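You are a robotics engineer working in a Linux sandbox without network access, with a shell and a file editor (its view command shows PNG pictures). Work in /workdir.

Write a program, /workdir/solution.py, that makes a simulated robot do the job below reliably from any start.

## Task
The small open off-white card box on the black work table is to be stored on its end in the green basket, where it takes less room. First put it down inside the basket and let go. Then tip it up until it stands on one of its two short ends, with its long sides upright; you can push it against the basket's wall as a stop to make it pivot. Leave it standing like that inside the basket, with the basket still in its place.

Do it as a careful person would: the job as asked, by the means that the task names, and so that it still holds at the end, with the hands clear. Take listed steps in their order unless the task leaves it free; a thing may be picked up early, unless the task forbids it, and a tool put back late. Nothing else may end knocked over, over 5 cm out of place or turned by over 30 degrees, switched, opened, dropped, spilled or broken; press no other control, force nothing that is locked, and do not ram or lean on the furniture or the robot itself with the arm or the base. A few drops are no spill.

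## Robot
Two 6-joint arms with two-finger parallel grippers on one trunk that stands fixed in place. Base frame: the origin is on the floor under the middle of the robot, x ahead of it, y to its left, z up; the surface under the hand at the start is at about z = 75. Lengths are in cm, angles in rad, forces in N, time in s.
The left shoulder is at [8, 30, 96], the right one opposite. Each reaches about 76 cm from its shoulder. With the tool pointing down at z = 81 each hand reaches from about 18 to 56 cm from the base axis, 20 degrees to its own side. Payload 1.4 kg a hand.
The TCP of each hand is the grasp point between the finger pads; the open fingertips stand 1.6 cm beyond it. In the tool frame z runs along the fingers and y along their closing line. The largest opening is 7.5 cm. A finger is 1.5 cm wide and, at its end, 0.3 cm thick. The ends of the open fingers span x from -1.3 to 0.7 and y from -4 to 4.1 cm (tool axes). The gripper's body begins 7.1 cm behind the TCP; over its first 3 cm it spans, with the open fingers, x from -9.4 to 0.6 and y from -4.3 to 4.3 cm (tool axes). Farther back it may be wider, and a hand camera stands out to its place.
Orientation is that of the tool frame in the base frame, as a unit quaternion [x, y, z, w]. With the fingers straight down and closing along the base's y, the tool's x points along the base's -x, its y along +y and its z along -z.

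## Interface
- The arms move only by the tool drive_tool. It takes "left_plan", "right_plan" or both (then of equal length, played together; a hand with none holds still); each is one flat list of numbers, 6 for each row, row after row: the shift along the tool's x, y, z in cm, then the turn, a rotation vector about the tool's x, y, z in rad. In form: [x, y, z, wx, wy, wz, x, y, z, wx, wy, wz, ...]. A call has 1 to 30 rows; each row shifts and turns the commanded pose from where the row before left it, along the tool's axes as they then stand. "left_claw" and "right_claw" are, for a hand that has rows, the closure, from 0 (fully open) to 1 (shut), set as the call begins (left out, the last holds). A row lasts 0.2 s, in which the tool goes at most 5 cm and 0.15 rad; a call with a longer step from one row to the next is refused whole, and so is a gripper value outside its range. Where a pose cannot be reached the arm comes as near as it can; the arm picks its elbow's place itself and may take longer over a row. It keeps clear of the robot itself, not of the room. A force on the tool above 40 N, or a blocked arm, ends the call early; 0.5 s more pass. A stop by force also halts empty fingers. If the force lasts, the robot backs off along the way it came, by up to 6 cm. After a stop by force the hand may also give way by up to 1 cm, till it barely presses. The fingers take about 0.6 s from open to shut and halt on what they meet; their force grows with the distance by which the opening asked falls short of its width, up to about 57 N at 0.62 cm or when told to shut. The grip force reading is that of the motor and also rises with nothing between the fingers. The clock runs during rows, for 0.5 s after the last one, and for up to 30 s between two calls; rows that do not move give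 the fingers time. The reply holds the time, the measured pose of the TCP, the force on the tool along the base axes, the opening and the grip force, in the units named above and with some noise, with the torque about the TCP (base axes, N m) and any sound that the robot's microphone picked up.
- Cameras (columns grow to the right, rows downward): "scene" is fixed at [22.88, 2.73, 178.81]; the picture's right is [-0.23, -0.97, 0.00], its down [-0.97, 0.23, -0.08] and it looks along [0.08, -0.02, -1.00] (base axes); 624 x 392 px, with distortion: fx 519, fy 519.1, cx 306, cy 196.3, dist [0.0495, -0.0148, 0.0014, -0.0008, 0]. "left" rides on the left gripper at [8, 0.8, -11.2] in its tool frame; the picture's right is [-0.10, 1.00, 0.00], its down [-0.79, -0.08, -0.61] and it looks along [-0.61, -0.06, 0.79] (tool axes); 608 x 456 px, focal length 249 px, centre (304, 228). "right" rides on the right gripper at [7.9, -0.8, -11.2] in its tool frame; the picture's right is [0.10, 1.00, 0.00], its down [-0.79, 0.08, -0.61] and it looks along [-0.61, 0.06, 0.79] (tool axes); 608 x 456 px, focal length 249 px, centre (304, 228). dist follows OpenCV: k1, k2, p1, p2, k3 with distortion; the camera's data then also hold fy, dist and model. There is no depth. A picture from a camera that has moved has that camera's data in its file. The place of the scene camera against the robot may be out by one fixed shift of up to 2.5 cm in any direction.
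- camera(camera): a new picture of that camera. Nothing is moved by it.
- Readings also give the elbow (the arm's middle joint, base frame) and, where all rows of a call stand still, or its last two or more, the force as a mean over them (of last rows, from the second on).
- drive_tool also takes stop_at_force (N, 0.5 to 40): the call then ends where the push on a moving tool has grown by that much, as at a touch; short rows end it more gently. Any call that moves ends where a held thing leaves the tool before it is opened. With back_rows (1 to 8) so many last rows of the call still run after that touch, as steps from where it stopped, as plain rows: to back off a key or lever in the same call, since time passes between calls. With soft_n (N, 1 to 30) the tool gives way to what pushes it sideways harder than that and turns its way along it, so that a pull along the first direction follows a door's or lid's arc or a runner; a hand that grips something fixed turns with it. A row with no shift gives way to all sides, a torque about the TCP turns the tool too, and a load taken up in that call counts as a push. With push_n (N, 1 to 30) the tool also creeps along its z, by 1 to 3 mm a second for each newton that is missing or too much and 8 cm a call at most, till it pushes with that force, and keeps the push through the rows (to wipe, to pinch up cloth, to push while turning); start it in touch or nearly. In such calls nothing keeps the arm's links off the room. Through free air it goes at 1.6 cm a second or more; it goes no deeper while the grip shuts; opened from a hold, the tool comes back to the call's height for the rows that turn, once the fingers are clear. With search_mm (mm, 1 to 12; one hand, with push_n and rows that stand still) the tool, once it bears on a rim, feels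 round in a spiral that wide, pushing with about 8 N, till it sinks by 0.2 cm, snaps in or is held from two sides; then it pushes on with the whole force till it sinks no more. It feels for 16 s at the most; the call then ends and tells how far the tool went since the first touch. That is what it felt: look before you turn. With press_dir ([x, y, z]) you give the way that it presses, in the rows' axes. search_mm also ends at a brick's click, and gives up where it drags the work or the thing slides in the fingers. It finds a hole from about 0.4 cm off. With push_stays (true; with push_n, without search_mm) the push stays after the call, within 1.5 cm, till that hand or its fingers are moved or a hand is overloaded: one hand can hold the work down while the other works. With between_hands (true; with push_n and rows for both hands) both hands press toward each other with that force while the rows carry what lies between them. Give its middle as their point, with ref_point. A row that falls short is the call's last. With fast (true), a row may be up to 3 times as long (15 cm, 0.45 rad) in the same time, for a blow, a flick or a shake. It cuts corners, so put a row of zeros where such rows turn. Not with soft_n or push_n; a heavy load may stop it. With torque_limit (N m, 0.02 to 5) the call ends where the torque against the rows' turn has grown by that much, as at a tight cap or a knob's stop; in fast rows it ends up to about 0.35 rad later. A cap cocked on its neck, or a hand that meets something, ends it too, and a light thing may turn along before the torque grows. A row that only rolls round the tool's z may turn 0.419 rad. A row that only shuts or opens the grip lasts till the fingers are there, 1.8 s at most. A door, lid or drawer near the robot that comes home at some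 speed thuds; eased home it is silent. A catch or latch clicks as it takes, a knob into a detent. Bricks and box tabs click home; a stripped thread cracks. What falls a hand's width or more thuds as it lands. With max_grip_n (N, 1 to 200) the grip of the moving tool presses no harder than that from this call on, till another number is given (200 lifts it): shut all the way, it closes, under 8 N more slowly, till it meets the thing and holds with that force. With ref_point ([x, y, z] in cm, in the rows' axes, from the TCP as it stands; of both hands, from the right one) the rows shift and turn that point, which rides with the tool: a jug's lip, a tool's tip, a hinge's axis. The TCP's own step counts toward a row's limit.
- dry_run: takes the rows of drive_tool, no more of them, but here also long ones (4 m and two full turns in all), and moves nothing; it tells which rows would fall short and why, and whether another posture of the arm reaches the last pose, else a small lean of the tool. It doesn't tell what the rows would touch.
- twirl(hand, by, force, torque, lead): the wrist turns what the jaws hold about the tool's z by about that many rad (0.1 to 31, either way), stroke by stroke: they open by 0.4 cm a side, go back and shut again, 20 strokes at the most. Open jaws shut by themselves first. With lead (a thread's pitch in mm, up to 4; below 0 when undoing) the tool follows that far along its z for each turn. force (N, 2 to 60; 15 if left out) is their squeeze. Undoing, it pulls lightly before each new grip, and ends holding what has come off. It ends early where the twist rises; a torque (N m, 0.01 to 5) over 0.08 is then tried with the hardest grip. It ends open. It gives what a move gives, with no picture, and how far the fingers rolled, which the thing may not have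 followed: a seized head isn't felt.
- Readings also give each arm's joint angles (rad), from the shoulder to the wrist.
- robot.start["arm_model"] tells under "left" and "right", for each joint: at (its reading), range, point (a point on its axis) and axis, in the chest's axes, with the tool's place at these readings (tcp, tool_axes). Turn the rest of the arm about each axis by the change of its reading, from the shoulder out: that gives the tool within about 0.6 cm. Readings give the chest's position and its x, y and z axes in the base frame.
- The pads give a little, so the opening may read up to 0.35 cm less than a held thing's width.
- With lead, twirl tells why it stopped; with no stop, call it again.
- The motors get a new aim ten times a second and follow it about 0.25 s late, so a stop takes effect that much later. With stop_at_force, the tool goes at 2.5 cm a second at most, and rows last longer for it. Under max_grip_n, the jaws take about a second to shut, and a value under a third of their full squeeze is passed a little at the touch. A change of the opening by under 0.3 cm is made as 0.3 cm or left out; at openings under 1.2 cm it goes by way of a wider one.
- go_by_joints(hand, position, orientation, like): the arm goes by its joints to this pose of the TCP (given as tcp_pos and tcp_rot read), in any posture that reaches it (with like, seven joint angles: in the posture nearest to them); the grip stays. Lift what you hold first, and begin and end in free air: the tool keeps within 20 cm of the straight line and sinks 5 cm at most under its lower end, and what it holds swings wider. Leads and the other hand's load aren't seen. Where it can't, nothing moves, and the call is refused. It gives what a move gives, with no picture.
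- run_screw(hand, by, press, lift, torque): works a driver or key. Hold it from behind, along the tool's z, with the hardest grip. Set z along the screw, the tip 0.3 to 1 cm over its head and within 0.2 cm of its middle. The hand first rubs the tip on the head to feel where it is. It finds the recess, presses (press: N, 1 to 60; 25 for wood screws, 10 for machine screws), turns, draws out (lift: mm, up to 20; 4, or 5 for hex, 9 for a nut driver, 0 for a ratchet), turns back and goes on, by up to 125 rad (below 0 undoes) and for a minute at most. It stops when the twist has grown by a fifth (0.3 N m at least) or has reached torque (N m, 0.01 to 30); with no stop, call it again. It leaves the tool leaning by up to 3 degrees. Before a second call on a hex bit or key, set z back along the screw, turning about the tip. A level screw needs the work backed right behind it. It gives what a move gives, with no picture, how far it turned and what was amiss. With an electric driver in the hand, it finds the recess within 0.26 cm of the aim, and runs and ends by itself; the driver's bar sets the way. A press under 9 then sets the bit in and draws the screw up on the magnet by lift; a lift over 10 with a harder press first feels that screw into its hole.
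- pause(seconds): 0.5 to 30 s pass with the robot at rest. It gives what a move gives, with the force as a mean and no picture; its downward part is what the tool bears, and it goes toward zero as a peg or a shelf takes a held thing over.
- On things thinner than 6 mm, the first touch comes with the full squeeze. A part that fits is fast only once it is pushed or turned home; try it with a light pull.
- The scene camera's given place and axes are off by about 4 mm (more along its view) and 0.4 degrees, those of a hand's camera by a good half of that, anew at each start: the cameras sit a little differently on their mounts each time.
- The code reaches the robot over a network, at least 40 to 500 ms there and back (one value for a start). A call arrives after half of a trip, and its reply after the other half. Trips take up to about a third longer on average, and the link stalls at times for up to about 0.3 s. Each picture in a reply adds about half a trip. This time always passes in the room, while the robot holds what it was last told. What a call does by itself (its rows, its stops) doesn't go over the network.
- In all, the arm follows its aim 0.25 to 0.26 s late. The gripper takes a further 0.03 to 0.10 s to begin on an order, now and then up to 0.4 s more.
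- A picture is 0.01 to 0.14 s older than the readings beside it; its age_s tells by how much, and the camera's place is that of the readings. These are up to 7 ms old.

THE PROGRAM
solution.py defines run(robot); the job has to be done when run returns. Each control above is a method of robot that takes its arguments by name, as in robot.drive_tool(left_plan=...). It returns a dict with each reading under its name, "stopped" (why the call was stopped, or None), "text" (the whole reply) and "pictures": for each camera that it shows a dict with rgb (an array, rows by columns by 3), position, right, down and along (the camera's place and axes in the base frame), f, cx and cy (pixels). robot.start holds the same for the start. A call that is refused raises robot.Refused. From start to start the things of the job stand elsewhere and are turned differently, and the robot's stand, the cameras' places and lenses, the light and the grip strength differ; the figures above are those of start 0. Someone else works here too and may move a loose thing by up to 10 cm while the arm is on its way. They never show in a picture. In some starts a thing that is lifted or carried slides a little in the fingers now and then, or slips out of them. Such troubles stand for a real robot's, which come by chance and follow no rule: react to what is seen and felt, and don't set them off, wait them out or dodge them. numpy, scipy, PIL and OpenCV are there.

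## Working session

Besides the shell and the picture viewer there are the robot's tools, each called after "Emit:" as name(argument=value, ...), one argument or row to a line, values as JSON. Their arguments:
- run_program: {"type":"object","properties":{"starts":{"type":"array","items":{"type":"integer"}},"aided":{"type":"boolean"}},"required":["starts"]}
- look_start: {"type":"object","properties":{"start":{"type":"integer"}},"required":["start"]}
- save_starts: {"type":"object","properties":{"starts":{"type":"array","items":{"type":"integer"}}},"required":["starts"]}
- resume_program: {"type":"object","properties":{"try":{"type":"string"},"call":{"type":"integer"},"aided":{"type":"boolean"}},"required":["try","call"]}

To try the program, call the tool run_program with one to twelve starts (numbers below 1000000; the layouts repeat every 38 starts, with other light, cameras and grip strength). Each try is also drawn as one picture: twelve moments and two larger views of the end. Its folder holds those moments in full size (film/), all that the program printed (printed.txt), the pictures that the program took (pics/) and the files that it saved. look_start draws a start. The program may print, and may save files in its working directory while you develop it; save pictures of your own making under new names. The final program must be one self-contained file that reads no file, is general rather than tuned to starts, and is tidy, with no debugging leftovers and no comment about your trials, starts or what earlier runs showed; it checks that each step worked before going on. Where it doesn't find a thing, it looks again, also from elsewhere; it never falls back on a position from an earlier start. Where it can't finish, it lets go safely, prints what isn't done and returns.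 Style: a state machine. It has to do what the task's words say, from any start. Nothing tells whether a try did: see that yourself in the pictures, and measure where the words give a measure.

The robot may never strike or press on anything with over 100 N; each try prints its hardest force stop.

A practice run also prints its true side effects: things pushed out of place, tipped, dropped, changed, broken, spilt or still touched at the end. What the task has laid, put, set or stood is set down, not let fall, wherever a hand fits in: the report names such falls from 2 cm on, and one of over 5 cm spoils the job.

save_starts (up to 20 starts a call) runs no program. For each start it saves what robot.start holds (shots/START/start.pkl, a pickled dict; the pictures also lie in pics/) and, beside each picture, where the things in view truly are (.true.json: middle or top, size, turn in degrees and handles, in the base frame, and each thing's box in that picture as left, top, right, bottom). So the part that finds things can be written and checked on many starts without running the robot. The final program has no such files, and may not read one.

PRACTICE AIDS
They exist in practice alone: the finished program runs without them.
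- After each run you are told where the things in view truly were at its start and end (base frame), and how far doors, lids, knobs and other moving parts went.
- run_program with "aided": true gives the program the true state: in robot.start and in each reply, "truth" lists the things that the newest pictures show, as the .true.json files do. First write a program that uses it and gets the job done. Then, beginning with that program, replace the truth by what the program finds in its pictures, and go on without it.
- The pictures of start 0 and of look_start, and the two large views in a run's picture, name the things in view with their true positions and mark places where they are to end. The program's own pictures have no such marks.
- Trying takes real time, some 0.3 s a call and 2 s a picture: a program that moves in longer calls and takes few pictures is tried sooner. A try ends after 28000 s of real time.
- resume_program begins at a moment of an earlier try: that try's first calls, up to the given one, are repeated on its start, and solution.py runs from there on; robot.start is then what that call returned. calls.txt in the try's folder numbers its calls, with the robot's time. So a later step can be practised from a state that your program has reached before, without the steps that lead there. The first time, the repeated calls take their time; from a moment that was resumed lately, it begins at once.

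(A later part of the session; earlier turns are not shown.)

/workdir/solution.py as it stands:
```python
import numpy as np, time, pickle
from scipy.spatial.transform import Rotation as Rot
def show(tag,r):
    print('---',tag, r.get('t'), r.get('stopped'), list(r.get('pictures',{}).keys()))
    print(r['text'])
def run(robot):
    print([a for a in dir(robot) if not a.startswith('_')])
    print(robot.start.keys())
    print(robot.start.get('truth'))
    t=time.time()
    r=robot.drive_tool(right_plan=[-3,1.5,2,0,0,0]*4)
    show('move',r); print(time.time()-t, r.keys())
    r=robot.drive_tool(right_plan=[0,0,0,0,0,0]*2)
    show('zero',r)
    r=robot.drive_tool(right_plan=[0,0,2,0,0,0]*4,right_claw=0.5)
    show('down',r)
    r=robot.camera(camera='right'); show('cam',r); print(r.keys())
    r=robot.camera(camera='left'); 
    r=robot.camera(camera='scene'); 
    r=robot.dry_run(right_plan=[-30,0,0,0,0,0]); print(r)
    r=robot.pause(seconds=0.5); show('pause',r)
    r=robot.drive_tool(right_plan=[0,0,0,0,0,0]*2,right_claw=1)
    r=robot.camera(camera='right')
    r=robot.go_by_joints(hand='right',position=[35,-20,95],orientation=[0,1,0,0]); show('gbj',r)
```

View /workdir/pics/a.png

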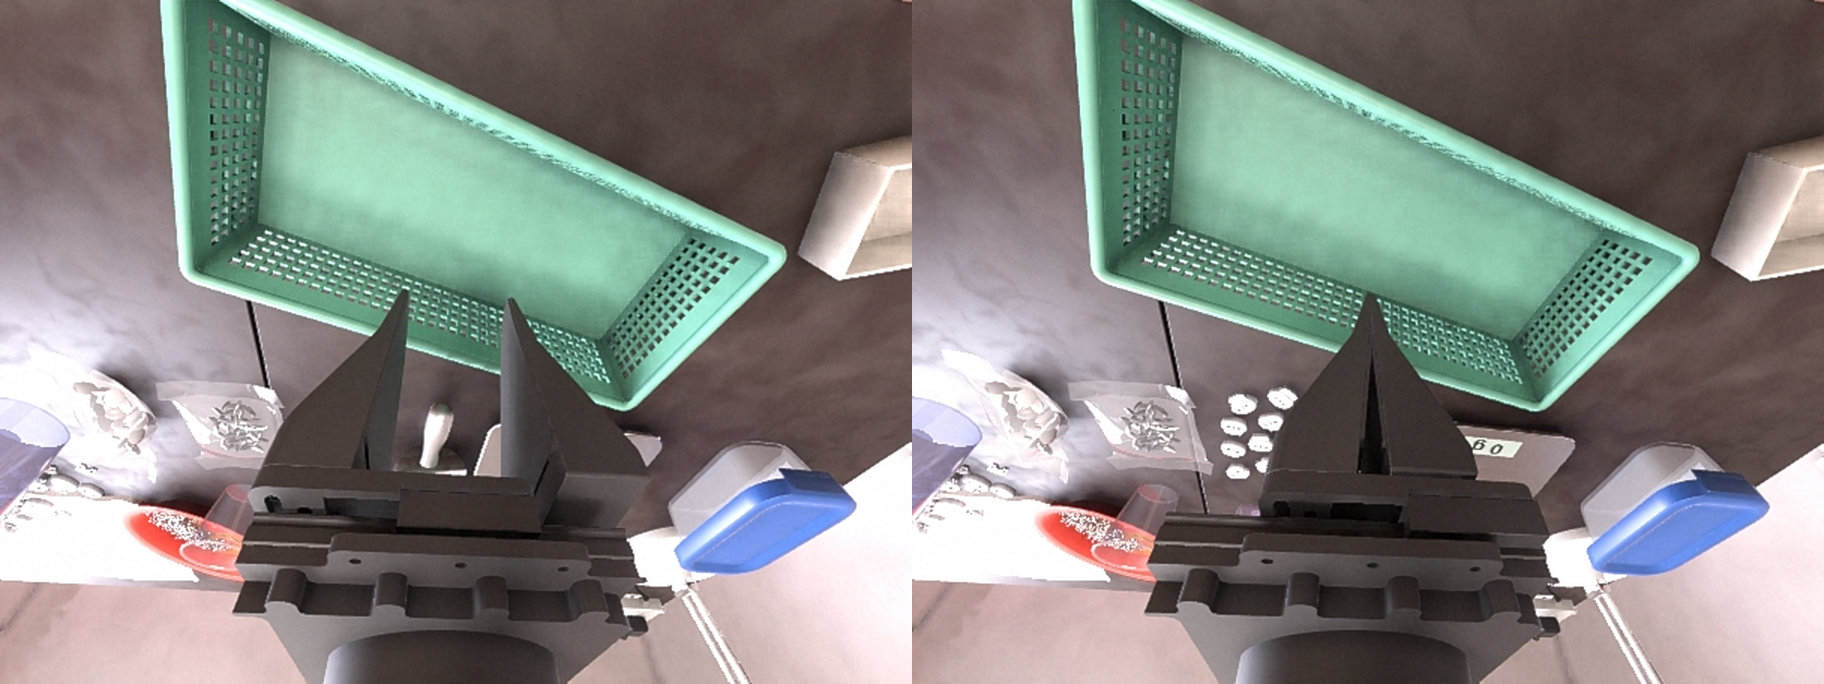

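View /workdir/runs/004_start0/film.png

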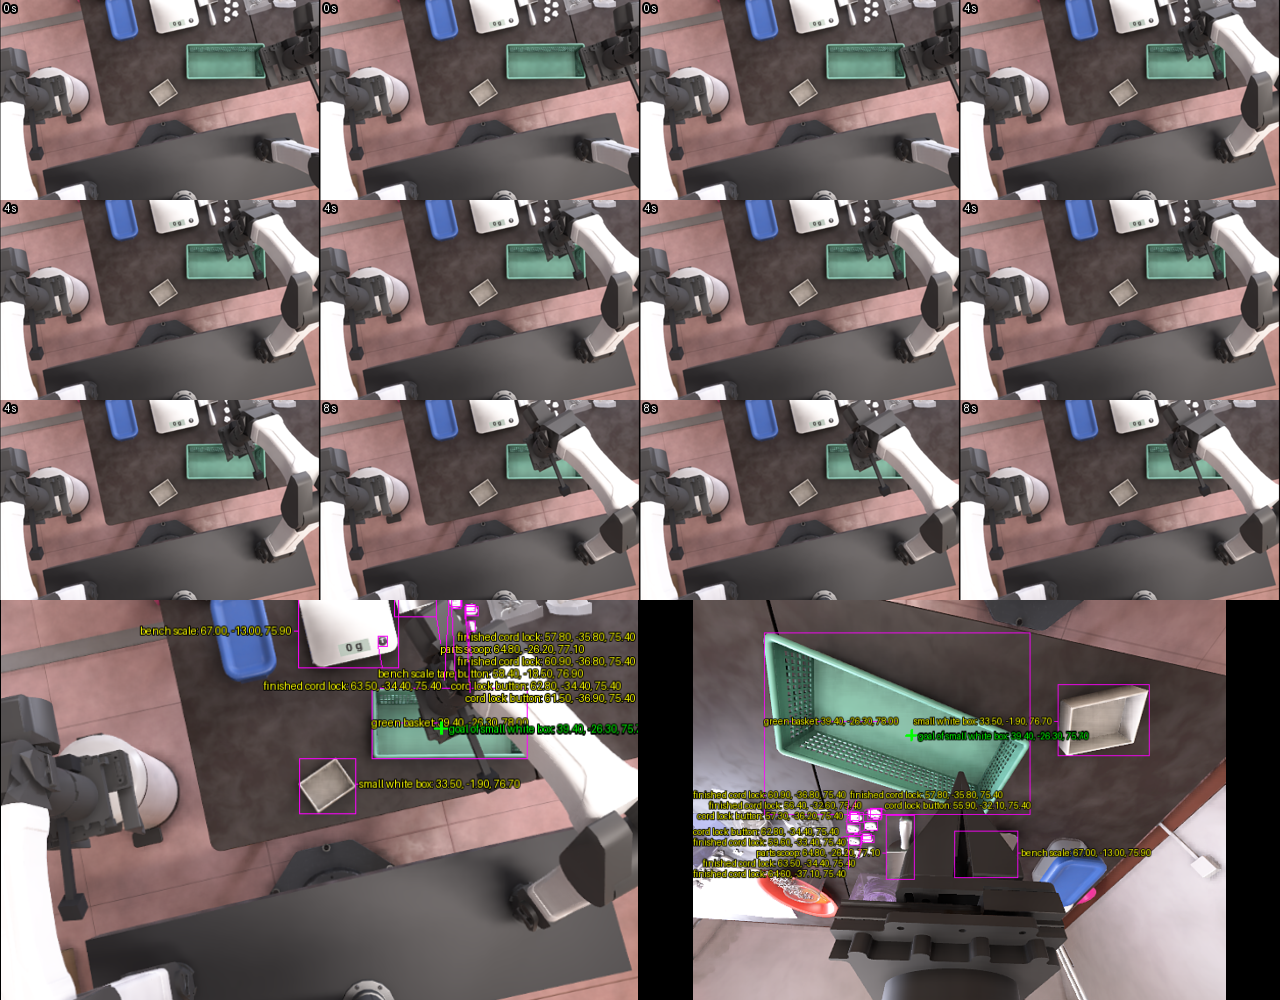

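```bash
cd /workdir; cat > dev/kin.py <<'E'
import numpy as np
from scipy.spatial.transform import Rotation

UP = np.array([0.0, 0.0, 1.0])


def unit(v):
    return np.asarray(v, float) / np.linalg.norm(v)


def turn(vector):
    return Rotation.from_rotvec(vector).as_matrix()


def pose(position=(0, 0, 0), rotation=None):
    T = np.eye(4)
    T[:3, 3] = position
    if rotation is not None:
        T[:3, :3] = rotation
    return T


def flat_pose(x, y, z, yaw):
    return pose((x, y, z), turn((0, 0, yaw)))


def inverse(T):
    return pose(-T[:3, :3].T @ T[:3, 3], T[:3, :3].T)


def apply(T, points):
    return np.asarray(points, float) @ T[:3, :3].T + T[:3, 3]


def rotation_vector(R):
    return Rotation.from_matrix(R).as_rotvec()


def wrap(angle):
    return (angle + np.pi) % (2 * np.pi) - np.pi


def signed_angle(a, b, axis):
    return np.arctan2(np.cross(a, b) @ axis, a @ b - (a @ axis) * (b @ axis))


class Kinematics:
    """Closed-form inverse of an arm: base yaw, three parallel pitch joints, wrist yaw, roll."""

    def __init__(self, model, chest):
        keep = [i for i, a in enumerate(model["axis"]) if np.linalg.norm(a) > 0.5]
        self.keep = keep
        self.at = np.array(model["at"])[keep]
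        self.range = np.array(model["range"])[keep]
        self.point = apply(chest, np.array(model["point"])[keep])
        self.axis = np.array([unit(chest[:3, :3] @ model["axis"][i]) for i in keep])
        axes = Rotation.from_matrix(np.array(model["tool_axes"]).T).as_matrix()
        self.tool = chest @ pose(model["tcp"], axes)
        p, a = self.point, self.axis
        self.wrist = p[5] + a[5] * ((p[4] - p[5]) @ a[5])
        self.wrist_in_tool = apply(inverse(self.tool), self.wrist)
        self.roll_in_tool = self.tool[:3, :3].T @ a[5]
        self.out = np.cross(a[1], UP)
        self.upper = np.linalg.norm(p[2] - p[1])
        self.fore = np.linalg.norm(p[3] - p[2])

    def forward(self, q):
        T = np.eye(4)
        for p, a, d in zip(self.point, self.axis, np.asarray(q) - self.at):
            R = turn(a * d)
            T = T @ pose(p - R @ p, R)
        return T @ self.tool

    def solve(self, T):
        """Joint angles (elbow up) and the stretch of the arm (1 is straight)."""
        p, a = self.point, self.axis
        wrist = apply(T, self.wrist_in_tool)
        d0 = signed_angle(self.out, wrist - p[0], a[0])
        back = turn(-a[0] * d0)
        wrist = p[0] + back @ (wrist - p[0])
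        roll = back @ T[:3, :3] @ self.roll_in_tool
        hand = unit(np.cross(a[1], a[4]))
        hand = hand * np.sign(hand @ a[5])
        side = np.cross(a[4], hand)
        pitch = signed_angle(hand, roll, a[1])
        d4 = np.arcsin(np.clip(roll @ side, -1, 1)) - np.arcsin(a[5] @ side)
        before_roll = turn(a[0] * d0) @ turn(a[1] * pitch) @ turn(a[4] * d4)
        d5 = rotation_vector(before_roll.T @ T[:3, :3] @ self.tool[:3, :3].T) @ a[5]
        span = wrist + turn(a[1] * pitch) @ (p[3] - self.wrist) - p[1]
        length = np.linalg.norm(span)
        cosine = (length ** 2 + self.upper ** 2 - self.fore ** 2) / (2 * length * self.upper)
        upper = turn(-a[1] * np.arccos(np.clip(cosine, -1, 1))) @ unit(span) * self.upper
        d1 = signed_angle(p[2] - p[1], upper, a[1])
        d12 = signed_angle(p[3] - p[2], span - upper, a[1])
        q = self.at + wrap(np.array([d0, d1, d12 - d1, pitch - d12, d4, d5]))
        q[5] = wrap(q[5])
        return q, length / (self.upper + self.fore)

    def margin(self, T):
        """Room left to the nearest limit of the arm, in rad; below 0 the pose is out of reach."""
        q, stretch = self.solve(T)
        joints = np.minimum(q - self.range[:, 0], self.range[:, 1] - q).min()
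        return min(joints, 5.0 * (0.99 - stretch))
E
cat > dev/t_kin.py <<'E'
import sys; sys.path.insert(0,'dev')
from kin import *
import pickle,json,time
for s in (0,32,5):
    d=pickle.load(open(f'shots/{s}/start.pkl','rb'))
    chest=pose(d['chest position'],np.array(d['chest axes']).T)
    for h in ('left','right'):
        K=Kinematics(d['arm_model'][h],chest)
        print(np.round(K.wrist_in_tool,2), np.round(K.tool[:3,3]-d[h+'_tcp_pos'],2), np.round(rotation_vector(K.tool[:3,:3].T@Rotation.from_quat(d[h+'_tcp_rot']).as_matrix()),3))
        rng=np.random.default_rng(0); e=[]
        t=time.time()
        for i in range(200):
            q=np.array([0,0.5,1.3,1.0,1.57,0])+rng.uniform(-1,1,6)*[1,.5,.6,.5,.7,2]
            e.append(np.abs(K.solve(K.forward(q))[0]-q).max())
        print(s,h,np.max(e),(time.time()-t)/200)
d=pickle.load(open(f'shots/0/start.pkl','rb'))
K=Kinematics(d['arm_model']['right'],pose(d['chest position']))
print(K.forward([0.066, 0.45,  1.705, 0.974, 1.564, 0.054])[:3,3])
E
python3 dev/t_kin.py
```

```text
[ -4.4   -0.   -16.63] [0.02 0.   0.01] [-0.002  0.002 -0.   ]
0 left 0.00017751493620687953 0.0004362297058105469
[ -4.41  -0.   -16.63] [0.01 0.   0.02] [ 0.    -0.001  0.001]
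0 right 9.187138585753374e-05 0.00054610013961792
[ -4.4    0.   -16.63] [0. 0. 0.] [-0.001 -0.    -0.   ]
32 left 0.0001762710461825634 0.0005497074127197265
[ -4.4    0.   -16.63] [ 0.   -0.01 -0.01] [0.    0.001 0.001]
32 right 0.00024203779425502336 0.0004921317100524903
[ -4.4    0.   -16.63] [-0.01  0.   -0.01] [ 0.001  0.    -0.001]
5 left 0.000180282581851543 0.0005121874809265137
[ -4.4    0.   -16.63] [ 0.    0.02 -0.02] [-0.001  0.     0.   ]
5 right 0.0002483802454875672 0.00047786355018615724
[ 39.05562371 -27.45385637  87.19753608]
```

```bash
cd /workdir; cat > dev/enum.txt <<'E'
import sys; sys.path.insert(0,'dev')
from kin import *
import pickle,json,itertools
def truth(s):
    T={}
    for c in ('scene','left','right'):
        for t in json.load(open(f'shots/{s}/pics/000_{c}.true.json'))['things']:
            if 'centre' in t and t['name'] in('small white box','green basket'): T[t['name']]=t
    b=T['small white box'];k=T['green basket']
    return flat_pose(*b['centre'][:2],75,np.radians(b['yaw'])),flat_pose(*k['centre'][:2],75,np.radians(k['yaw']))
def down(psi,tilt=0):
    return turn((0,0,psi))@np.diag([1.,-1,-1])@turn((0,tilt,0))
def up(T,h): return pose((0,0,h))@T
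for s in range(38):
    d=pickle.load(open(f'shots/{s}/start.pkl','rb'))
    chest=pose(d['chest position'],np.array(d['chest axes']).T)
    K={h:Kinematics(d['arm_model'][h],chest) for h in ('left','right')}
    B,S=truth(s)
    line=f'{s:2d}'
    for end in (0,1):
        E=S@flat_pose(0,0,0,np.pi*end)   # wall at +y
        w=apply(E,(0,12.5,0))
        line+=f' | wall({w[0]:3.0f},{w[1]:3.0f})'
        for h in K:
            m=min(K[h].margin(E@pose((0,y,z),down(np.pi/2))) for y,z in ((2,3),(1,11),(8.5,9)))
            best={}
            for tilt in (0,-10,-20):
              for (gx,gy,psi) in [(3.1,0,np.pi/2),(3.1,0,-np.pi/2),(-3.1,0,np.pi/2),(-3.1,0,-np.pi/2),(0,-4.1,0),(0,-4.1,np.pi)]:
                G=pose((gx,gy,3),down(psi,np.radians(tilt)))
                for f in (0,1):
                    Bf=B@flat_pose(0,0,0,np.pi*f)
                    P=E@pose((0,7,0.4))
                    mm=min(K[h].margin(T) for T in (Bf@G,up(Bf@G,8),P@G,up(P@G,8)))
                    best[tilt]=max(best.get(tilt,-9),mm)
            line+=f' {h[0]} tip{"+" if m>0.05 else "-"} mv'+''.join('+' if v>0.05 else '-' for v in best.values())
    print(line)
E
python3 dev/enum.txt
```

```text
 0 | wall( 37,-39) l tip- mv--- r tip+ mv+++ | wall( 42,-14) l tip- mv--- r tip+ mv+++
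 1 | wall( 55, -9) l tip- mv--- r tip- mv--- | wall( 30,-13) l tip- mv-++ r tip+ mv---
 2 | wall( 44,  1) l tip- mv+++ r tip- mv--- | wall( 35,-23) l tip- mv--- r tip+ mv---
 3 | wall( 43,-10) l tip- mv--- r tip+ mv--- | wall( 51,-33) l tip- mv--- r tip+ mv---
 4 | wall( 33, -7) l tip- mv--+ r tip+ mv+++ | wall( 45,-29) l tip- mv--- r tip+ mv+++
 5 | wall( 45,-28) l tip- mv--- r tip- mv--- | wall( 27,-10) l tip- mv-++ r tip+ mv---
 6 | wall( 36,-24) l tip- mv--- r tip+ mv--+ | wall( 32,  0) l tip- mv+++ r tip- mv---
 7 | wall( 35,-19) l tip- mv--+ r tip+ mv--- | wall( 41,  5) l tip- mv+++ r tip- mv---
 8 | wall( 36,-24) l tip- mv--- r tip+ mv--- | wall( 42,  0) l tip- mv+++ r tip- mv---
 9 | wall( 52,-24) l tip- mv--- r tip- mv--- | wall( 32, -8) l tip- mv--+ r tip+ mv---
10 | wall( 49,  2) l tip- mv+++ r tip- mv--- | wall( 40,-21) l tip- mv--- r tip+ mv---
11 | wall( 37,-21) l tip- mv+++ r tip+ mv--- | wall( 27,  2) l tip- mv+++ r tip+ mv---
12 | wall( 24,  3) l tip+ mv+++ r tip+ mv--- | wall( 49,  1) l tip- mv+++ r tip- mv---
13 | wall( 39,-32) l tip- mv--- r tip+ mv+++ | wall( 40, -7) l tip- mv--+ r tip- mv+++
14 | wall( 25,  0) l tip+ mv+++ r tip+ mv--- | wall( 50, -1) l tip- mv+++ r tip- mv---
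15 | wall( 37, -1) l tip- mv-++ r tip+ mv--+ | wall( 45,-25) l tip- mv--- r tip+ mv--+
16 | wall( 43, -1) l tip- mv-++ r tip+ mv--+ | wall( 46,-25) l tip- mv--- r tip+ mv--+
17 | wall( 29, -6) l tip- mv+++ r tip- mv+++ | wall( 28,-30) l tip- mv--- r tip+ mv+++
18 | wall( 28, -3) l tip- mv+++ r tip+ mv--- | wall( 45,-22) l tip- mv--- r tip+ mv---
19 | wall( 36,  3) l tip- mv+++ r tip+ mv+++ | wall( 43,-21) l tip- mv--- r tip+ mv+++
20 | wall( 39,-31) l tip- mv--- r tip+ mv--- | wall( 39, -6) l tip- mv--+ r tip+ mv---
21 | wall( 44,-24) l tip- mv--- r tip+ mv-++ | wall( 44,  0) l tip- mv-++ r tip- mv-++
22 | wall( 49,-27) l tip- mv--- r tip+ mv--- | wall( 49, -2) l tip- mv--- r tip+ mv---
23 | wall( 35, -8) l tip- mv--+ r tip+ mv+-+ | wall( 44,-32) l tip- mv--- r tip+ mv+-+
24 | wall( 36, -9) l tip- mv--+ r tip- mv--+ | wall( 34,-33) l tip- mv--- r tip+ mv--+
25 | wall( 38,-35) l tip- mv--- r tip+ mv--- | wall( 47,-12) l tip- mv--- r tip- mv---
26 | wall( 38, -1) l tip- mv-++ r tip- mv--- | wall( 41,-25) l tip- mv--- r tip+ mv---
27 | wall( 44,-33) l tip- mv--- r tip+ mv+-+ | wall( 37, -9) l tip- mv--+ r tip+ mv+-+
28 | wall( 35,-19) l tip- mv+++ r tip+ mv--- | wall( 27,  5) l tip+ mv+++ r tip- mv---
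29 | wall( 27,-13) l tip- mv+++ r tip+ mv--- | wall( 52,-10) l tip- mv--- r tip- mv---
30 | wall( 34,-35) l tip- mv--- r tip+ mv+++ | wall( 31,-10) l tip- mv--+ r tip+ mv+++
31 | wall( 48,-23) l tip- mv--- r tip- mv-++ | wall( 28, -7) l tip- mv-++ r tip+ mv+++
32 | wall( 27, 13) l tip+ mv+++ r tip- mv--- | wall( 51,  7) l tip- mv+++ r tip- mv---
33 | wall( 33,  1) l tip- mv+++ r tip+ mv--- | wall( 41,-23) l tip- mv--- r tip+ mv---
34 | wall( 47,-21) l tip- mv--- r tip+ mv--- | wall( 38,  3) l tip- mv+++ r tip+ mv---
35 | wall( 34,-16) l tip- mv+++ r tip+ mv--- | wall( 31,  9) l tip+ mv+++ r tip- mv---
36 | wall( 47,-24) l tip- mv--- r tip+ mv--- | wall( 40,  0) l tip- mv-++ r tip+ mv---
37 | wall( 37,-30) l tip- mv--- r tip+ mv+++ | wall( 38, -5) l tip- mv-++ r tip- mv+++
```

```bash
cd /workdir; cat > dev/exp1.py <<'E'
import pickle
LOG=[]
def down(psi,tilt=0):
    return turn((0,0,psi))@np.diag([1.,-1,-1])@turn((0,tilt,0))
def up(T,h): return pose((0,0,h))@T
class A:
    def __init__(s,robot,name):
        s.robot=robot; s.name=name; d=robot.start
        s.kin=Kinematics(d['arm_model'][name],pose(d['chest position'],np.array(d['chest axes']).T))
        s.read(d); s.cmd=s.T.copy()
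    def read(s,d):
        s.r=d; s.T=pose(d[s.name+'_tcp_pos'],Rotation.from_quat(d[s.name+'_tcp_rot']).as_matrix())
    def drive(s,poses,claw=None,**kw):
        for i in range(0,len(poses),30):
            rows=[]
            for T in poses[i:i+30]:
                D=inverse(s.cmd)@T; rows+=[*D[:3,3],*rotation_vector(D[:3,:3])]; s.cmd=T
            a={s.name+'_plan':[float(x) for x in rows]}
            if claw is not None: a[s.name+'_claw']=claw
            s.read(s.robot.drive_tool(**a,**kw))
            if s.r['stopped']: print('STOP',s.r['stopped'])
    def line(s,T,step=1.0,**kw):
        D=T[:3,3]-s.cmd[:3,3]; w=rotation_vector(s.cmd[:3,:3].T@T[:3,:3])
        n=int(max(np.linalg.norm(D)/step,np.linalg.norm(w)/0.1))+1
        s.drive([pose(s.cmd[:3,3]+D*f,s.cmd[:3,:3]@turn(w*f)) for f in np.arange(1,n+1)/n],**kw)
    def travel(s,T,**kw):
        q0=s.kin.solve(s.cmd)[0]; q1=s.kin.solve(T)[0]
        n=int(max(np.linalg.norm(T[:3,3]-s.cmd[:3,3])/3,np.abs(q1-q0).sum()/0.12))+1
        s.drive([s.kin.forward(q0+(q1-q0)*f) for f in np.arange(1,n+1)/n],**kw)
    def look(s,tag,cams=None):
        for c in cams or [s.name]:
            r=s.robot.camera(camera=c)
            tr={t['name']:t for t in r['truth'] if 'centre' in t and t['name'] in('small white box','green basket')}
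            LOG.append(dict(tag=tag,cam=c,pic=r['pictures'][c],truth=tr,T=s.T.copy(),cmd=s.cmd.copy(),arm=s.name,r={k:v for k,v in s.r.items() if k not in('pictures','truth')}))
        b=tr.get('small white box',{}); k=tr.get('green basket',{})
        print(tag,np.round(s.T[:3,3],1),np.round(s.T[:3,3]-s.cmd[:3,3],1),s.r[s.name+'_opening'],s.r[s.name+'_wrist_force'],'box',b.get('centre'),b.get('yaw'),b.get('tilt'),'bk',k.get('centre'),k.get('yaw'))
        return tr
def P(t): return flat_pose(*t['centre'][:2],75,np.radians(t['yaw']))
def run(robot):
    a=A(robot,'right')
    tr={t['name']:t for t in robot.start['truth'] if 'centre' in t}
    B,S=P(tr['small white box']),P(tr['green basket'])
    G=pose((-3.1,0,2.8),down(-np.pi/2))
    G=pose((0,-4.1,2.8),down(np.pi))
    print(a.kin.margin(B@G))
    a.travel(up(B@G,12),claw=0.5); a.look('above')
    a.line(up(B@G,4)); a.look('near')
    a.line(B@G); a.look('at')
    a.drive([a.cmd]*5,claw=1,max_grip_n=12); a.look('shut')
    a.line(up(B@G,8)); a.look('lifted')
    E=S
    Q=E@flat_pose(0,6,0.4,np.pi)
    print(a.kin.margin(Q@G))
    a.travel(up(Q@G,8)); a.look('over',['scene','right'])
    a.line(up(Q@G,3)); a.look('low')
    a.line(Q@G,step=0.5); a.look('down')
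    a.drive([a.cmd]*3,claw=0.8); a.look('open')
    a.line(up(Q@G,9)); tr=a.look('out',['scene','right'])
    def tip(y,z): return E@pose((0,y-0.7,z+0.4+1.6),down(np.pi/2))
    a.travel(tip(0,10),claw=0.5); a.look('behind')
    a.line(tip(0,1.2)); a.look('behind low')
    for y,z in [(3,1.2),(4,1.2),(4.3,1.5),(4.4,2.5),(4.6,3.5),(4.9,4.5),(5.4,5.5),(6.0,6.5),(6.6,7),(7.2,7),(7.8,7),(8.4,7),(9,7)]:
        a.line(tip(y,z),step=0.3); a.look(f'tip {y} {z}')
    a.line(tip(5,12)); a.look('end',['scene','right'])
    pickle.dump(LOG,open('log.pkl','wb'))
E
cat dev/kin.py dev/exp1.py > solution.py
```

```text
(no output)
```

Emit:
run_program(
  starts=[0],
  aided=true,
)

```text
start 0: the program ran to its end; ended at 56 s after 55 calls; force stops 0; side effects: none; picture: runs/005_start0/film.png
truly, at the start (base frame, cm): small white box middle [33.5, -1.9, 76.7], turned 22.0 degrees; green basket top [39.4, -26.3, 75.4], turned 168.0 degrees; green basket middle [39.4, -26.3, 78.0], turned 168.0 degrees; cord lock button middle [55.9, -32.1, 75.4], slid to -0.0 (shut 0.0, open 0.4); finished cord lock middle [56.4, -32.6, 75.4], turned -134.0 degrees; cord lock button middle [57.3, -36.2, 75.4], slid to -0.0 (shut 0.0, open 0.4); finished cord lock middle [57.8, -35.8, 75.4], turned -51.0 degrees; finished cord lock middle [59.6, -33.4, 75.4], turned 119.0 degrees; cord lock button middle [60.2, -33.1, 75.4], slid to -0.0 (shut 0.0, open 0.4); bench scale tare button middle [58.4, -18.5, 76.9], slid to -0.0 (shut 0.0, open 0.2); finished cord lock middle [60.9, -36.8, 75.4], turned 81.0 degrees; cord lock button middle [61.5, -36.9, 75.4], slid to -0.0 (shut 0.0, open 0.4)
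truly, at the end (base frame, cm): small white box middle [37.7, -34.8, 77.1], turned -12.0 degrees; green basket top [39.3, -26.7, 75.4], turned 168.0 degrees; green basket middle [39.3, -26.7, 78.0], turned 168.0 degrees; cord lock button middle [55.9, -32.1, 75.4], slid to -0.0 (shut 0.0, open 0.4); finished cord lock middle [56.4, -32.6, 75.4], turned -134.0 degrees; cord lock button middle [57.3, -36.2, 75.4], slid to -0.0 (shut 0.0, open 0.4); finished cord lock middle [57.8, -35.8, 75.4], turned -51.0 degrees; finished cord lock middle [59.6, -33.4, 75.4], turned 119.0 degrees; cord lock button middle [60.2, -33.1, 75.4], slid to -0.0 (shut 0.0, open 0.4); bench scale tare button middle [58.4, -18.5, 76.9], slid to -0.0 (shut 0.0, open 0.2); finished cord lock middle [60.9, -36.8, 75.4], turned 81.0 degrees; cord lock button middle [61.5, -36.9, 75.4], slid to -0.0 (shut 0.0, open 0.4); cord lock button middle [62.8, -34.4, 75.4], slid to -0.0 (shut 0.0, open 0.4); finished cord lock middle [63.5, -34.4, 75.4], turned -86.0 degrees; parts scoop middle [64.8, -26.2, 77.1], turned -180.0 degrees; finished cord lock middle [64.6, -37.1, 75.4], turned 70.0 degrees
truly, parts that move: cord lock button slides from 0 (shut) to 4 (open) mm: -0 at the start, -0 to -0 on the way, -0 at the end; bench scale tare button slides from 0 (shut) to 2 (open) mm: -0 at the start, -0 to -0 on the way, -0 at the end
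.2, 80.5] -9.0 1 bk [39.4, -26.3, 78.0] 168.0
down [ 37.6 -36.3  78.6] [ 0.3 -0.1  0.4] 0.26 [-0.4, -0.2, 1.8] box [37.8, -32.3, 77.5] -9.0 1 bk [39.4, -26.3, 78.0] 168.0
open [ 37.6 -36.3  78.5] [ 0.2 -0.1  0.3] 1.45 [0.0, 0.5, 2.8] box [37.8, -32.3, 77.1] -9.0 0 bk [39.4, -26.3, 78.0] 168.0
out [ 37.  -36.2  86.6] [-0.3 -0.1 -0.6] 1.45 [1.0, 0.8, -2.0] box [37.8, -32.3, 77.1] -9.0 0 bk [39.4, -26.3, 78.0] 168.0
behind [ 39.7 -25.7  86.7] [ 0.1 -0.1 -0.3] 3.77 [5.3, 1.0, -0.3] box [37.8, -32.3, 77.1] -9.0 0 bk [39.4, -26.3, 78.0] 168.0
behind low [ 39.8 -25.6  78.8] [ 0.3 -0.   0.6] 3.77 [-0.1, -0.2, 0.7] box [37.8, -32.3, 77.1] -9.0 0 bk [39.4, -26.3, 78.0] 168.0
tip 3 1.2 [ 38.8 -28.5  77.9] [-0.2  0.1 -0.3] 3.77 [3.4, 1.3, -1.4] box [37.7, -33.1, 77.1] -9.0 0 bk [39.4, -26.3, 78.0] 168.0
tip 4 1.2 [ 38.5 -29.4  77.9] [-0.2  0.1 -0.3] 3.77 [-1.0, 0.1, -0.4] box [37.5, -34.0, 77.1] -9.0 0 bk [39.4, -26.3, 78.0] 168.0
tip 4.3 1.5 [ 38.7 -29.7  78.2] [ 0.   0.2 -0.3] 3.77 [4.2, 0.8, -2.2] box [37.6, -34.2, 77.1] -9.0 0 bk [39.4, -26.3, 78.0] 168.0
tip 4.4 2.5 [ 38.4 -29.8  79. ] [-0.2  0.1 -0.5] 3.77 [0.4, 1.0, -1.7] box [37.5, -34.4, 77.3] -9.0 2 bk [39.4, -26.4, 78.0] 168.0
tip 4.6 3.5 [ 38.2 -30.1  80.1] [-0.3  0.  -0.4] 3.77 [-0.6, 1.0, -1.5] box [37.7, -34.8, 77.6] -12.0 6 bk [39.3, -26.4, 78.0] 168.0
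tip 4.9 4.5 [ 38.2 -30.3  81. ] [-0.3  0.1 -0.5] 3.77 [0.4, 1.9, -2.0] box [37.6, -34.9, 77.8] -12.0 8 bk [39.3, -26.4, 78.0] 168.0
tip 5.4 5.5 [ 38.1 -30.9  82. ] [-0.3  0.  -0.5] 3.77 [0.1, 0.4, -2.4] box [37.6, -35.2, 77.9] -12.0 11 bk [39.3, -26.7, 78.0] 168.0
tip 6.0 6.5 [ 38.  -31.4  83. ] [-0.3  0.1 -0.5] 3.77 [-0.4, 0.2, -3.0] box [37.7, -34.8, 77.1] -12.0 0 bk [39.3, -26.7, 78.0] 168.0
tip 6.6 7 [ 37.9 -32.   83.6] [-0.3  0.  -0.5] 3.77 [0.2, 0.8, -2.8] box [37.7, -34.8, 77.1] -12.0 0 bk [39.3, -26.7, 78.0] 168.0
tip 7.2 7 [ 38.  -32.6  83.7] [-0.   0.1 -0.3] 3.77 [2.9, 0.8, -1.3] box [37.7, -34.8, 77.1] -12.0 0 bk [39.3, -26.7, 78.0] 168.0
tip 7.8 7 [ 38.  -33.2  83.8] [ 0.1  0.1 -0.2] 3.77 [3.3, 1.6, -1.4] box [37.7, -34.8, 77.1] -12.0 0 bk [39.3, -26.7, 78.0] 168.0
tip 8.4 7 [ 37.9 -33.7  83.8] [ 0.1  0.1 -0.2] 3.77 [3.3, 0.2, -0.9] box [37.7, -34.8, 77.1] -12.0 0 bk [39.3, -26.7, 78.0] 168.0
tip 9 7 [ 37.6 -34.4  83.8] [-0.   0.  -0.2] 3.77 [3.5, 1.4, -0.2] box [37.7, -34.8, 77.1] -12.0 0 bk [39.3, -26.7, 78.0] 168.0
end [ 38.3 -30.5  88.4] [-0.2 -0.  -0.6] 3.77 [-0.4, -0.9, -3.4] box [37.7, -34.8, 77.1] -12.0 0 bk [39.3, -26.7, 78.0] 168.0
```

```bash
cd /workdir; head -8 runs/005_start0/printed.txt; ls runs/005_start0; cat > dev/mont.py <<'E'
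import sys,pickle,numpy as np
from PIL import Image,ImageDraw
def mont(ims,out,cols=4,w=456,labels=None):
    ims=[Image.fromarray(i) if isinstance(i,np.ndarray) else i for i in ims]
    h=int(w*ims[0].height/ims[0].width); rows=(len(ims)+cols-1)//cols
    M=Image.new('RGB',(w*cols,h*rows))
    for i,im in enumerate(ims):
        im=im.resize((w,h),Image.LANCZOS)
        if labels: ImageDraw.Draw(im).text((3,3),str(labels[i]),fill=(255,255,0))
        M.paste(im,(i%cols*w,i//cols*h))
    M.save(out)
if __name__=='__main__':
    L=pickle.load(open(sys.argv[1]+'/log.pkl','rb')); idx=eval(sys.argv[2])
    mont([L[i]['pic']['rgb'][:330] for i in idx],'pics/a.png',labels=[f"{i} {L[i]['tag']}" for i in idx])
E
python3 dev/mont.py runs/005_start0 "[0,1,2,3,6,7,9,11,12,13,18,20]"
```

```text
0.7494511301515885
above [34.8 -6.  90. ] [-0.2 -0.3  0.2] 3.8 [-4.7, -3.4, -0.9] box [33.5, -1.9, 76.7] 22.0 0 bk [39.4, -26.3, 78.0] 168.0
near [35.1 -5.6 82.3] [0.1 0.1 0.5] 3.8 [2.1, 1.5, 0.9] box [33.5, -1.9, 76.7] 22.0 0 bk [39.4, -26.3, 78.0] 168.0
at [35.2 -5.5 78.3] [0.2 0.2 0.5] 3.8 [-0.3, -0.4, 1.1] box [33.5, -1.9, 76.7] 22.0 0 bk [39.4, -26.3, 78.0] 168.0
shut [35.2 -5.5 78. ] [0.1 0.2 0.2] 0.26 [0.4, 0.1, 1.3] box [33.4, -2.3, 76.8] 26.0 0 bk [39.4, -26.3, 78.0] 168.0
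lifted [34.8 -5.9 85. ] [-0.2 -0.2 -0.8] 0.26 [-0.8, 0.4, -2.6] box [33.0, -2.6, 83.7] 26.0 2 bk [39.4, -26.3, 78.0] 168.0
0.8811852598501242
over [ 37.4 -36.3  86. ] [ 0.1 -0.1 -0.2] 0.26 [5.6, -1.2, -0.9] box [37.6, -32.2, 84.8] -9.0 1 bk [39.4, -26.3, 78.0] 168.0
calls.txt
film
film.png
log.pkl
pics
printed.txt
solution.py
```

View /workdir/pics/a.png

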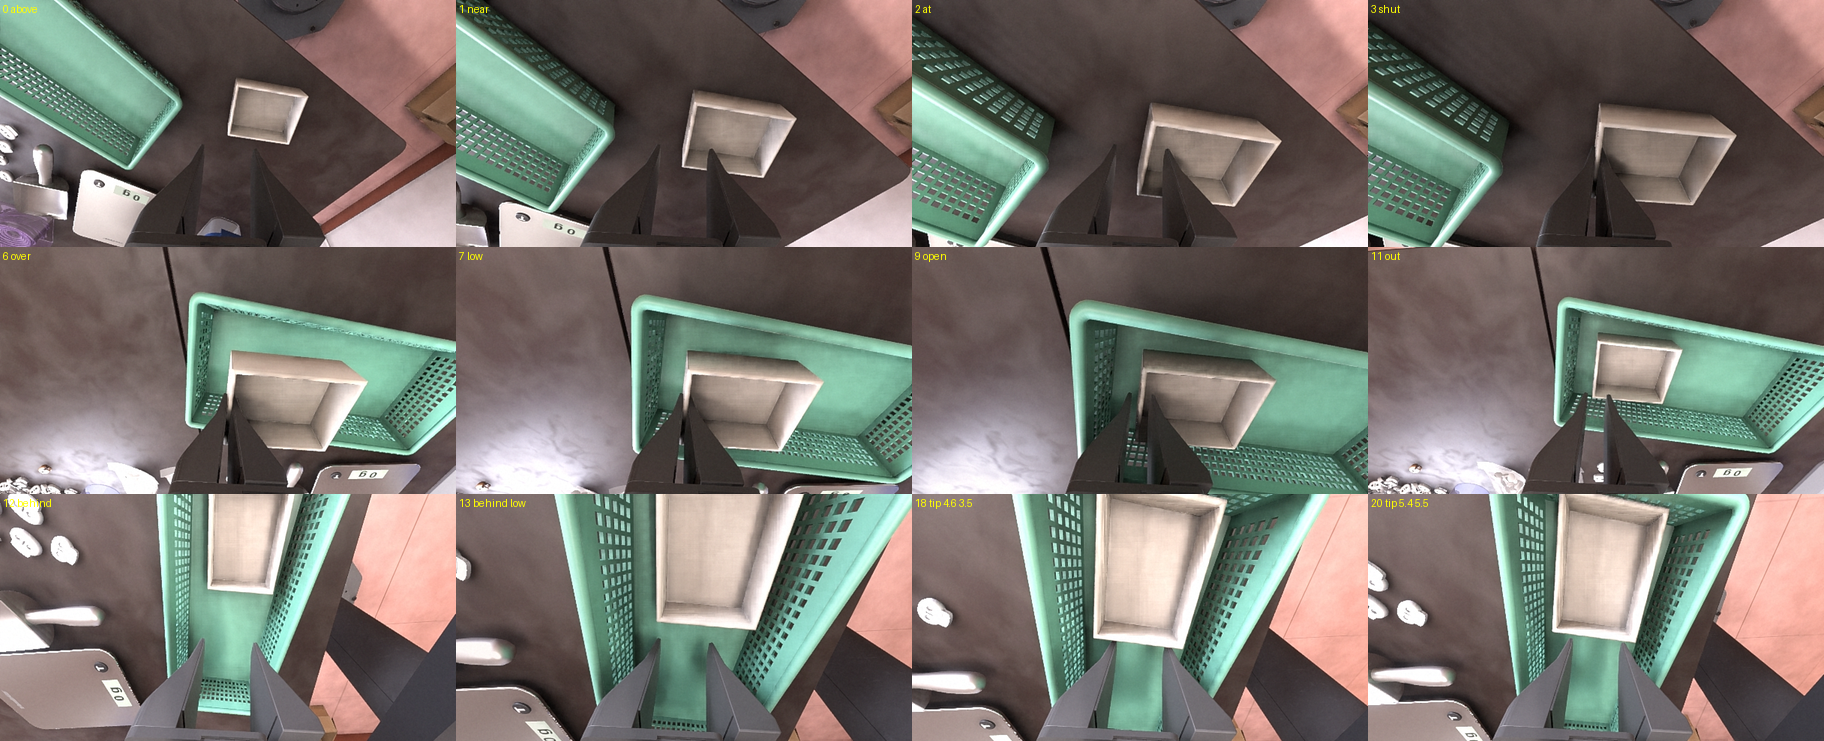

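```bash
cd /workdir; sed -n '22,30p' runs/005_start0/calls.txt; python3 - <<'E'
import pickle,numpy as np
L=pickle.load(open('runs/005_start0/log.pkl','rb'))
print([(i,l['tag'],l['r']['t']) for i,l in enumerate(L)][10:15]); print(repr(L[13]['cmd'].round(4)))
E
sed -n '1,/^def run/p' dev/exp1.py | sed '$d' | sed "s/^        s.kin=Kinematics/        if 'arm_model' in d: s.kin=Kinematics/" > dev/expbase.py
cat > dev/exp2.py <<'E'
def run(robot):
    a=A(robot,'right')
    a.read(robot.pause(seconds=0.5)) 
    E=flat_pose(39.4,-26.3,75,np.radians(168))
    def tip(u,z): return E@pose((0,12.5-u-0.5,z+0.4+1.6),down(np.pi/2))
    a.cmd=E@pose((0,-0.7,1.2+2),down(np.pi/2))
    def st(tag):
        tr={t['name']:t for t in a.r['truth'] if 'centre' in t}
        b,k=tr['small white box'],tr['green basket']
        f=lambda p: apply(inverse(E),p)
        t=f(a.T[:3,3]); c=f(b['centre'])
        print(tag,'tip u %.1f z %.1f'%(12-t[1],t[2]-2),'box u %.1f z %.1f x %.1f'%(12.5-c[1],c[2]-.4,c[0]),b['yaw'],b['tilt'],'bk %.1f'%f(k['centre'])[1],a.r['right_wrist_force'])
    for z in (0.3,0,-0.3,-0.6,-0.9,-1.2):
        a.line(tip(12.5,z),step=0.3); st('down')
    a.line(tip(12,0.3),step=0.3); st('up')
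    a.line(tip(8.3,0.3),step=0.5); st('wall')
    def path(pts,n):
        pts=np.array(pts); d=np.r_[0,np.cumsum(np.linalg.norm(np.diff(pts,axis=0),axis=1))]
        return [tip(np.interp(x,d,pts[:,0]),np.interp(x,d,pts[:,1])) for x in np.linspace(0,d[-1],n+1)[1:]]
    a.drive(path([(8.3,.3),(7.9,2),(7.5,3.8)],8)); st('1'); a.look('1')
    a.drive(path([(7.5,3.8),(7.1,5.2),(6.5,6.4)],6)); st('2'); a.look('2')
    a.drive(path([(6.5,6.4),(5.2,7.6)],5)); st('3'); a.look('3')
    a.drive(path([(5.2,7.6),(3.6,8.3)],5)); st('4'); a.look('4')
    a.drive(path([(3.6,8.3),(2.2,8.6)],5)); st('5'); a.look('5')
    a.line(tip(4,12)); st('end'); a.look('end')
    pickle.dump(LOG,open('log.pkl','wb'))
E
cat dev/kin.py dev/expbase.py dev/exp2.py > solution.py
```

```text
22 28.3 s camera
23 31.8 s drive_tool
24 31.9 s camera
25 34.3 s drive_tool
26 34.4 s camera
27 37.2 s drive_tool
28 37.3 s camera
29 38.7 s drive_tool
30 38.8 s camera
[(10, 'out', 28.1), (11, 'out', 28.1), (12, 'behind', 31.8), (13, 'behind low', 34.3), (14, 'tip 3 1.2', 37.2)]
array([[ -0.2079,  -0.9781,  -0.    ,  39.5455],
       [ -0.9781,   0.2079,   0.    , -25.6153],
       [  0.    ,  -0.    ,  -1.    ,  78.2   ],
       [  0.    ,   0.    ,   0.    ,   1.    ]])
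```

Emit:
resume_program(
  try="005_start0",
  call=26,
  aided=true,
)

```text
start 0: the program ran to its end; ended at 56 s after 21 calls; force stops 0; side effects: none; picture: runs/006_start0/film.png
truly, at the start (base frame, cm): small white box middle [33.5, -1.9, 76.7], turned 22.0 degrees; green basket top [39.4, -26.3, 75.4], turned 168.0 degrees; green basket middle [39.4, -26.3, 78.0], turned 168.0 degrees; cord lock button middle [55.9, -32.1, 75.4], slid to -0.0 (shut 0.0, open 0.4); finished cord lock middle [56.4, -32.6, 75.4], turned -134.0 degrees; cord lock button middle [57.3, -36.2, 75.4], slid to -0.0 (shut 0.0, open 0.4); finished cord lock middle [57.8, -35.8, 75.4], turned -51.0 degrees; finished cord lock middle [59.6, -33.4, 75.4], turned 119.0 degrees; cord lock button middle [60.2, -33.1, 75.4], slid to -0.0 (shut 0.0, open 0.4); bench scale tare button middle [58.4, -18.5, 76.9], slid to -0.0 (shut 0.0, open 0.2); finished cord lock middle [60.9, -36.8, 75.4], turned 81.0 degrees; cord lock button middle [61.5, -36.9, 75.4], slid to -0.0 (shut 0.0, open 0.4)
truly, at the end (base frame, cm): small white box middle [37.7, -35.0, 77.1], turned -12.0 degrees; green basket top [39.3, -26.9, 75.4], turned 168.0 degrees; green basket middle [39.3, -26.9, 78.0], turned 168.0 degrees; cord lock button middle [55.9, -32.1, 75.4], slid to -0.0 (shut 0.0, open 0.4); finished cord lock middle [56.4, -32.6, 75.4], turned -134.0 degrees; cord lock button middle [57.3, -36.2, 75.4], slid to -0.0 (shut 0.0, open 0.4); finished cord lock middle [57.8, -35.8, 75.4], turned -51.0 degrees; finished cord lock middle [59.6, -33.4, 75.4], turned 119.0 degrees; cord lock button middle [60.2, -33.1, 75.4], slid to -0.0 (shut 0.0, open 0.4); finished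 cord lock middle [60.9, -36.8, 75.4], turned 81.0 degrees; cord lock button middle [61.5, -36.9, 75.4], slid to -0.0 (shut 0.0, open 0.4); cord lock button middle [62.8, -34.4, 75.4], slid to -0.0 (shut 0.0, open 0.4); bench scale tare button middle [58.4, -18.5, 76.9], slid to -0.0 (shut 0.0, open 0.2); finished cord lock middle [63.5, -34.4, 75.4], turned -86.0 degrees; spring stock bag middle [62.2, -44.5, 76.1]; finished cord lock middle [64.6, -37.1, 75.4], turned 70.0 degrees
truly, parts that move: cord lock button slides from 0 (shut) to 4 (open) mm: -0 at the start, -0 to -0 on the way, -0 at the end; bench scale tare button slides from 0 (shut) to 2 (open) mm: -0 at the start, -0 to -0 on the way, -0 at the end
down tip u 12.7 z 0.8 box u 6.3 z 1.7 x 0.3 -9.0 0 bk 0.0 [-0.4, 0.1, 1.6]
down tip u 12.6 z 0.5 box u 6.3 z 1.7 x 0.3 -9.0 0 bk 0.0 [-0.4, -0.2, 2.3]
down tip u 12.6 z 0.2 box u 6.3 z 1.7 x 0.3 -9.0 0 bk 0.0 [0.3, 1.1, 1.3]
down tip u 12.6 z -0.1 box u 6.3 z 1.7 x 0.3 -9.0 0 bk 0.0 [0.1, 1.0, 1.7]
down tip u 12.7 z -0.1 box u 6.3 z 1.7 x 0.3 -9.0 0 bk 0.0 [0.8, 0.4, 4.2]
down tip u 12.6 z -0.2 box u 6.3 z 1.7 x 0.3 -9.0 0 bk 0.0 [-0.2, 0.2, 6.0]
up tip u 12.2 z -0.0 box u 6.3 z 1.7 x 0.3 -9.0 0 bk 0.0 [3.5, 1.8, -0.8]
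wall tip u 8.4 z 0.0 box u 4.2 z 1.7 x 0.2 -9.0 0 bk 0.2 [2.6, 0.4, -1.5]
1 tip u 7.5 z 3.3 box u 3.3 z 2.3 x -0.1 -12.0 8 bk 0.5 [2.1, 0.5, -4.5]
1 [ 38.  -30.6  80.3] [-0.4  0.1 -0.5] 3.77 [2.1, 0.5, -4.5] box [37.6, -35.3, 77.7] -12.0 8 bk [39.3, -26.8, 78.0] 168.0
2 tip u 6.6 z 5.9 box u 3.6 z 1.7 x -0.1 -12.0 0 bk 0.6 [0.5, 0.0, -1.8]
2 [ 37.9 -31.5  82.9] [-0.3  0.1 -0.5] 3.77 [0.5, 0.0, -1.8] box [37.7, -35.0, 77.1] -12.0 0 bk [39.3, -26.9, 78.0] 168.0
3 tip u 5.3 z 7.1 box u 3.6 z 1.7 x -0.1 -12.0 0 bk 0.6 [1.0, 0.7, -1.7]
3 [ 37.7 -32.8  84.1] [-0.3  0.1 -0.5] 3.77 [1.0, 0.7, -1.7] box [37.7, -35.0, 77.1] -12.0 0 bk [39.3, -26.9, 78.0] 168.0
4 tip u 3.6 z 7.9 box u 3.6 z 1.7 x -0.1 -12.0 0 bk 0.6 [0.0, 1.3, -1.2]
4 [ 37.5 -34.5  84.9] [-0.2  0.  -0.4] 3.77 [0.0, 1.3, -1.2] box [37.7, -35.0, 77.1] -12.0 0 bk [39.3, -26.9, 78.0] 168.0
5 tip u 2.3 z 8.4 box u 3.6 z 1.7 x -0.1 -12.0 0 bk 0.6 [1.3, 1.3, -2.1]
5 [ 37.4 -35.8  85.4] [ 0.   0.  -0.2] 3.77 [1.3, 1.3, -2.1] box [37.7, -35.0, 77.1] -12.0 0 bk [39.3, -26.9, 78.0] 168.0
end tip u 3.9 z 11.4 box u 3.6 z 1.7 x -0.1 -12.0 0 bk 0.6 [-3.6, -0.7, -2.7]
end [ 37.5 -34.2  88.4] [-0.2 -0.1 -0.6] 3.77 [-3.6, -0.7, -2.7] box [37.7, -35.0, 77.1] -12.0 0 bk [39.3, -26.9, 78.0] 168.0
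```

```bash
cd /workdir; cat > dev/exp2.py <<'E'
def run(robot):
    a=A(robot,'right')
    a.read(robot.pause(seconds=0.5)) 
    E=flat_pose(39.4,-26.3,75,np.radians(168))
    def tip(u,z): return E@pose((0,12.5-u-0.5,z+0.4+1.6),down(np.pi/2))
    a.cmd=E@pose((0,-0.7,1.2+2),down(np.pi/2))
    def st(tag):
        tr={t['name']:t for t in a.r['truth'] if 'centre' in t}
        b,k=tr['small white box'],tr['green basket']
        f=lambda p: apply(inverse(E),p)
        t=f(a.T[:3,3]); c=f(b['centre']); th=np.radians(b['tilt']); s=f(k['centre'])[1]
        du,dz=c[1]-t[1]-0.5,t[2]-1.6-c[2]
        print(tag,'tip u %.1f z %.1f'%(12-t[1]+s,t[2]-2),'box u %.1f z %.1f x %.1f'%(12.5-c[1]+s,c[2]-.4,c[0]),b['yaw'],b['tilt'],'bk %.1f'%s,'h %.1f l %.1f'%(1.75-du*np.sin(th)+dz*np.cos(th),du*np.cos(th)+dz*np.sin(th)))
    a.line(tip(8.3,0.8),step=0.5); st('wall')
    for i in range(1,13):
        a.line(tip(8.3-0.4*i,0.8+0.5*i),step=0.4); st(i)
E
cat dev/kin.py dev/expbase.py dev/exp2.py > solution.py
```

```text
(no output)
```

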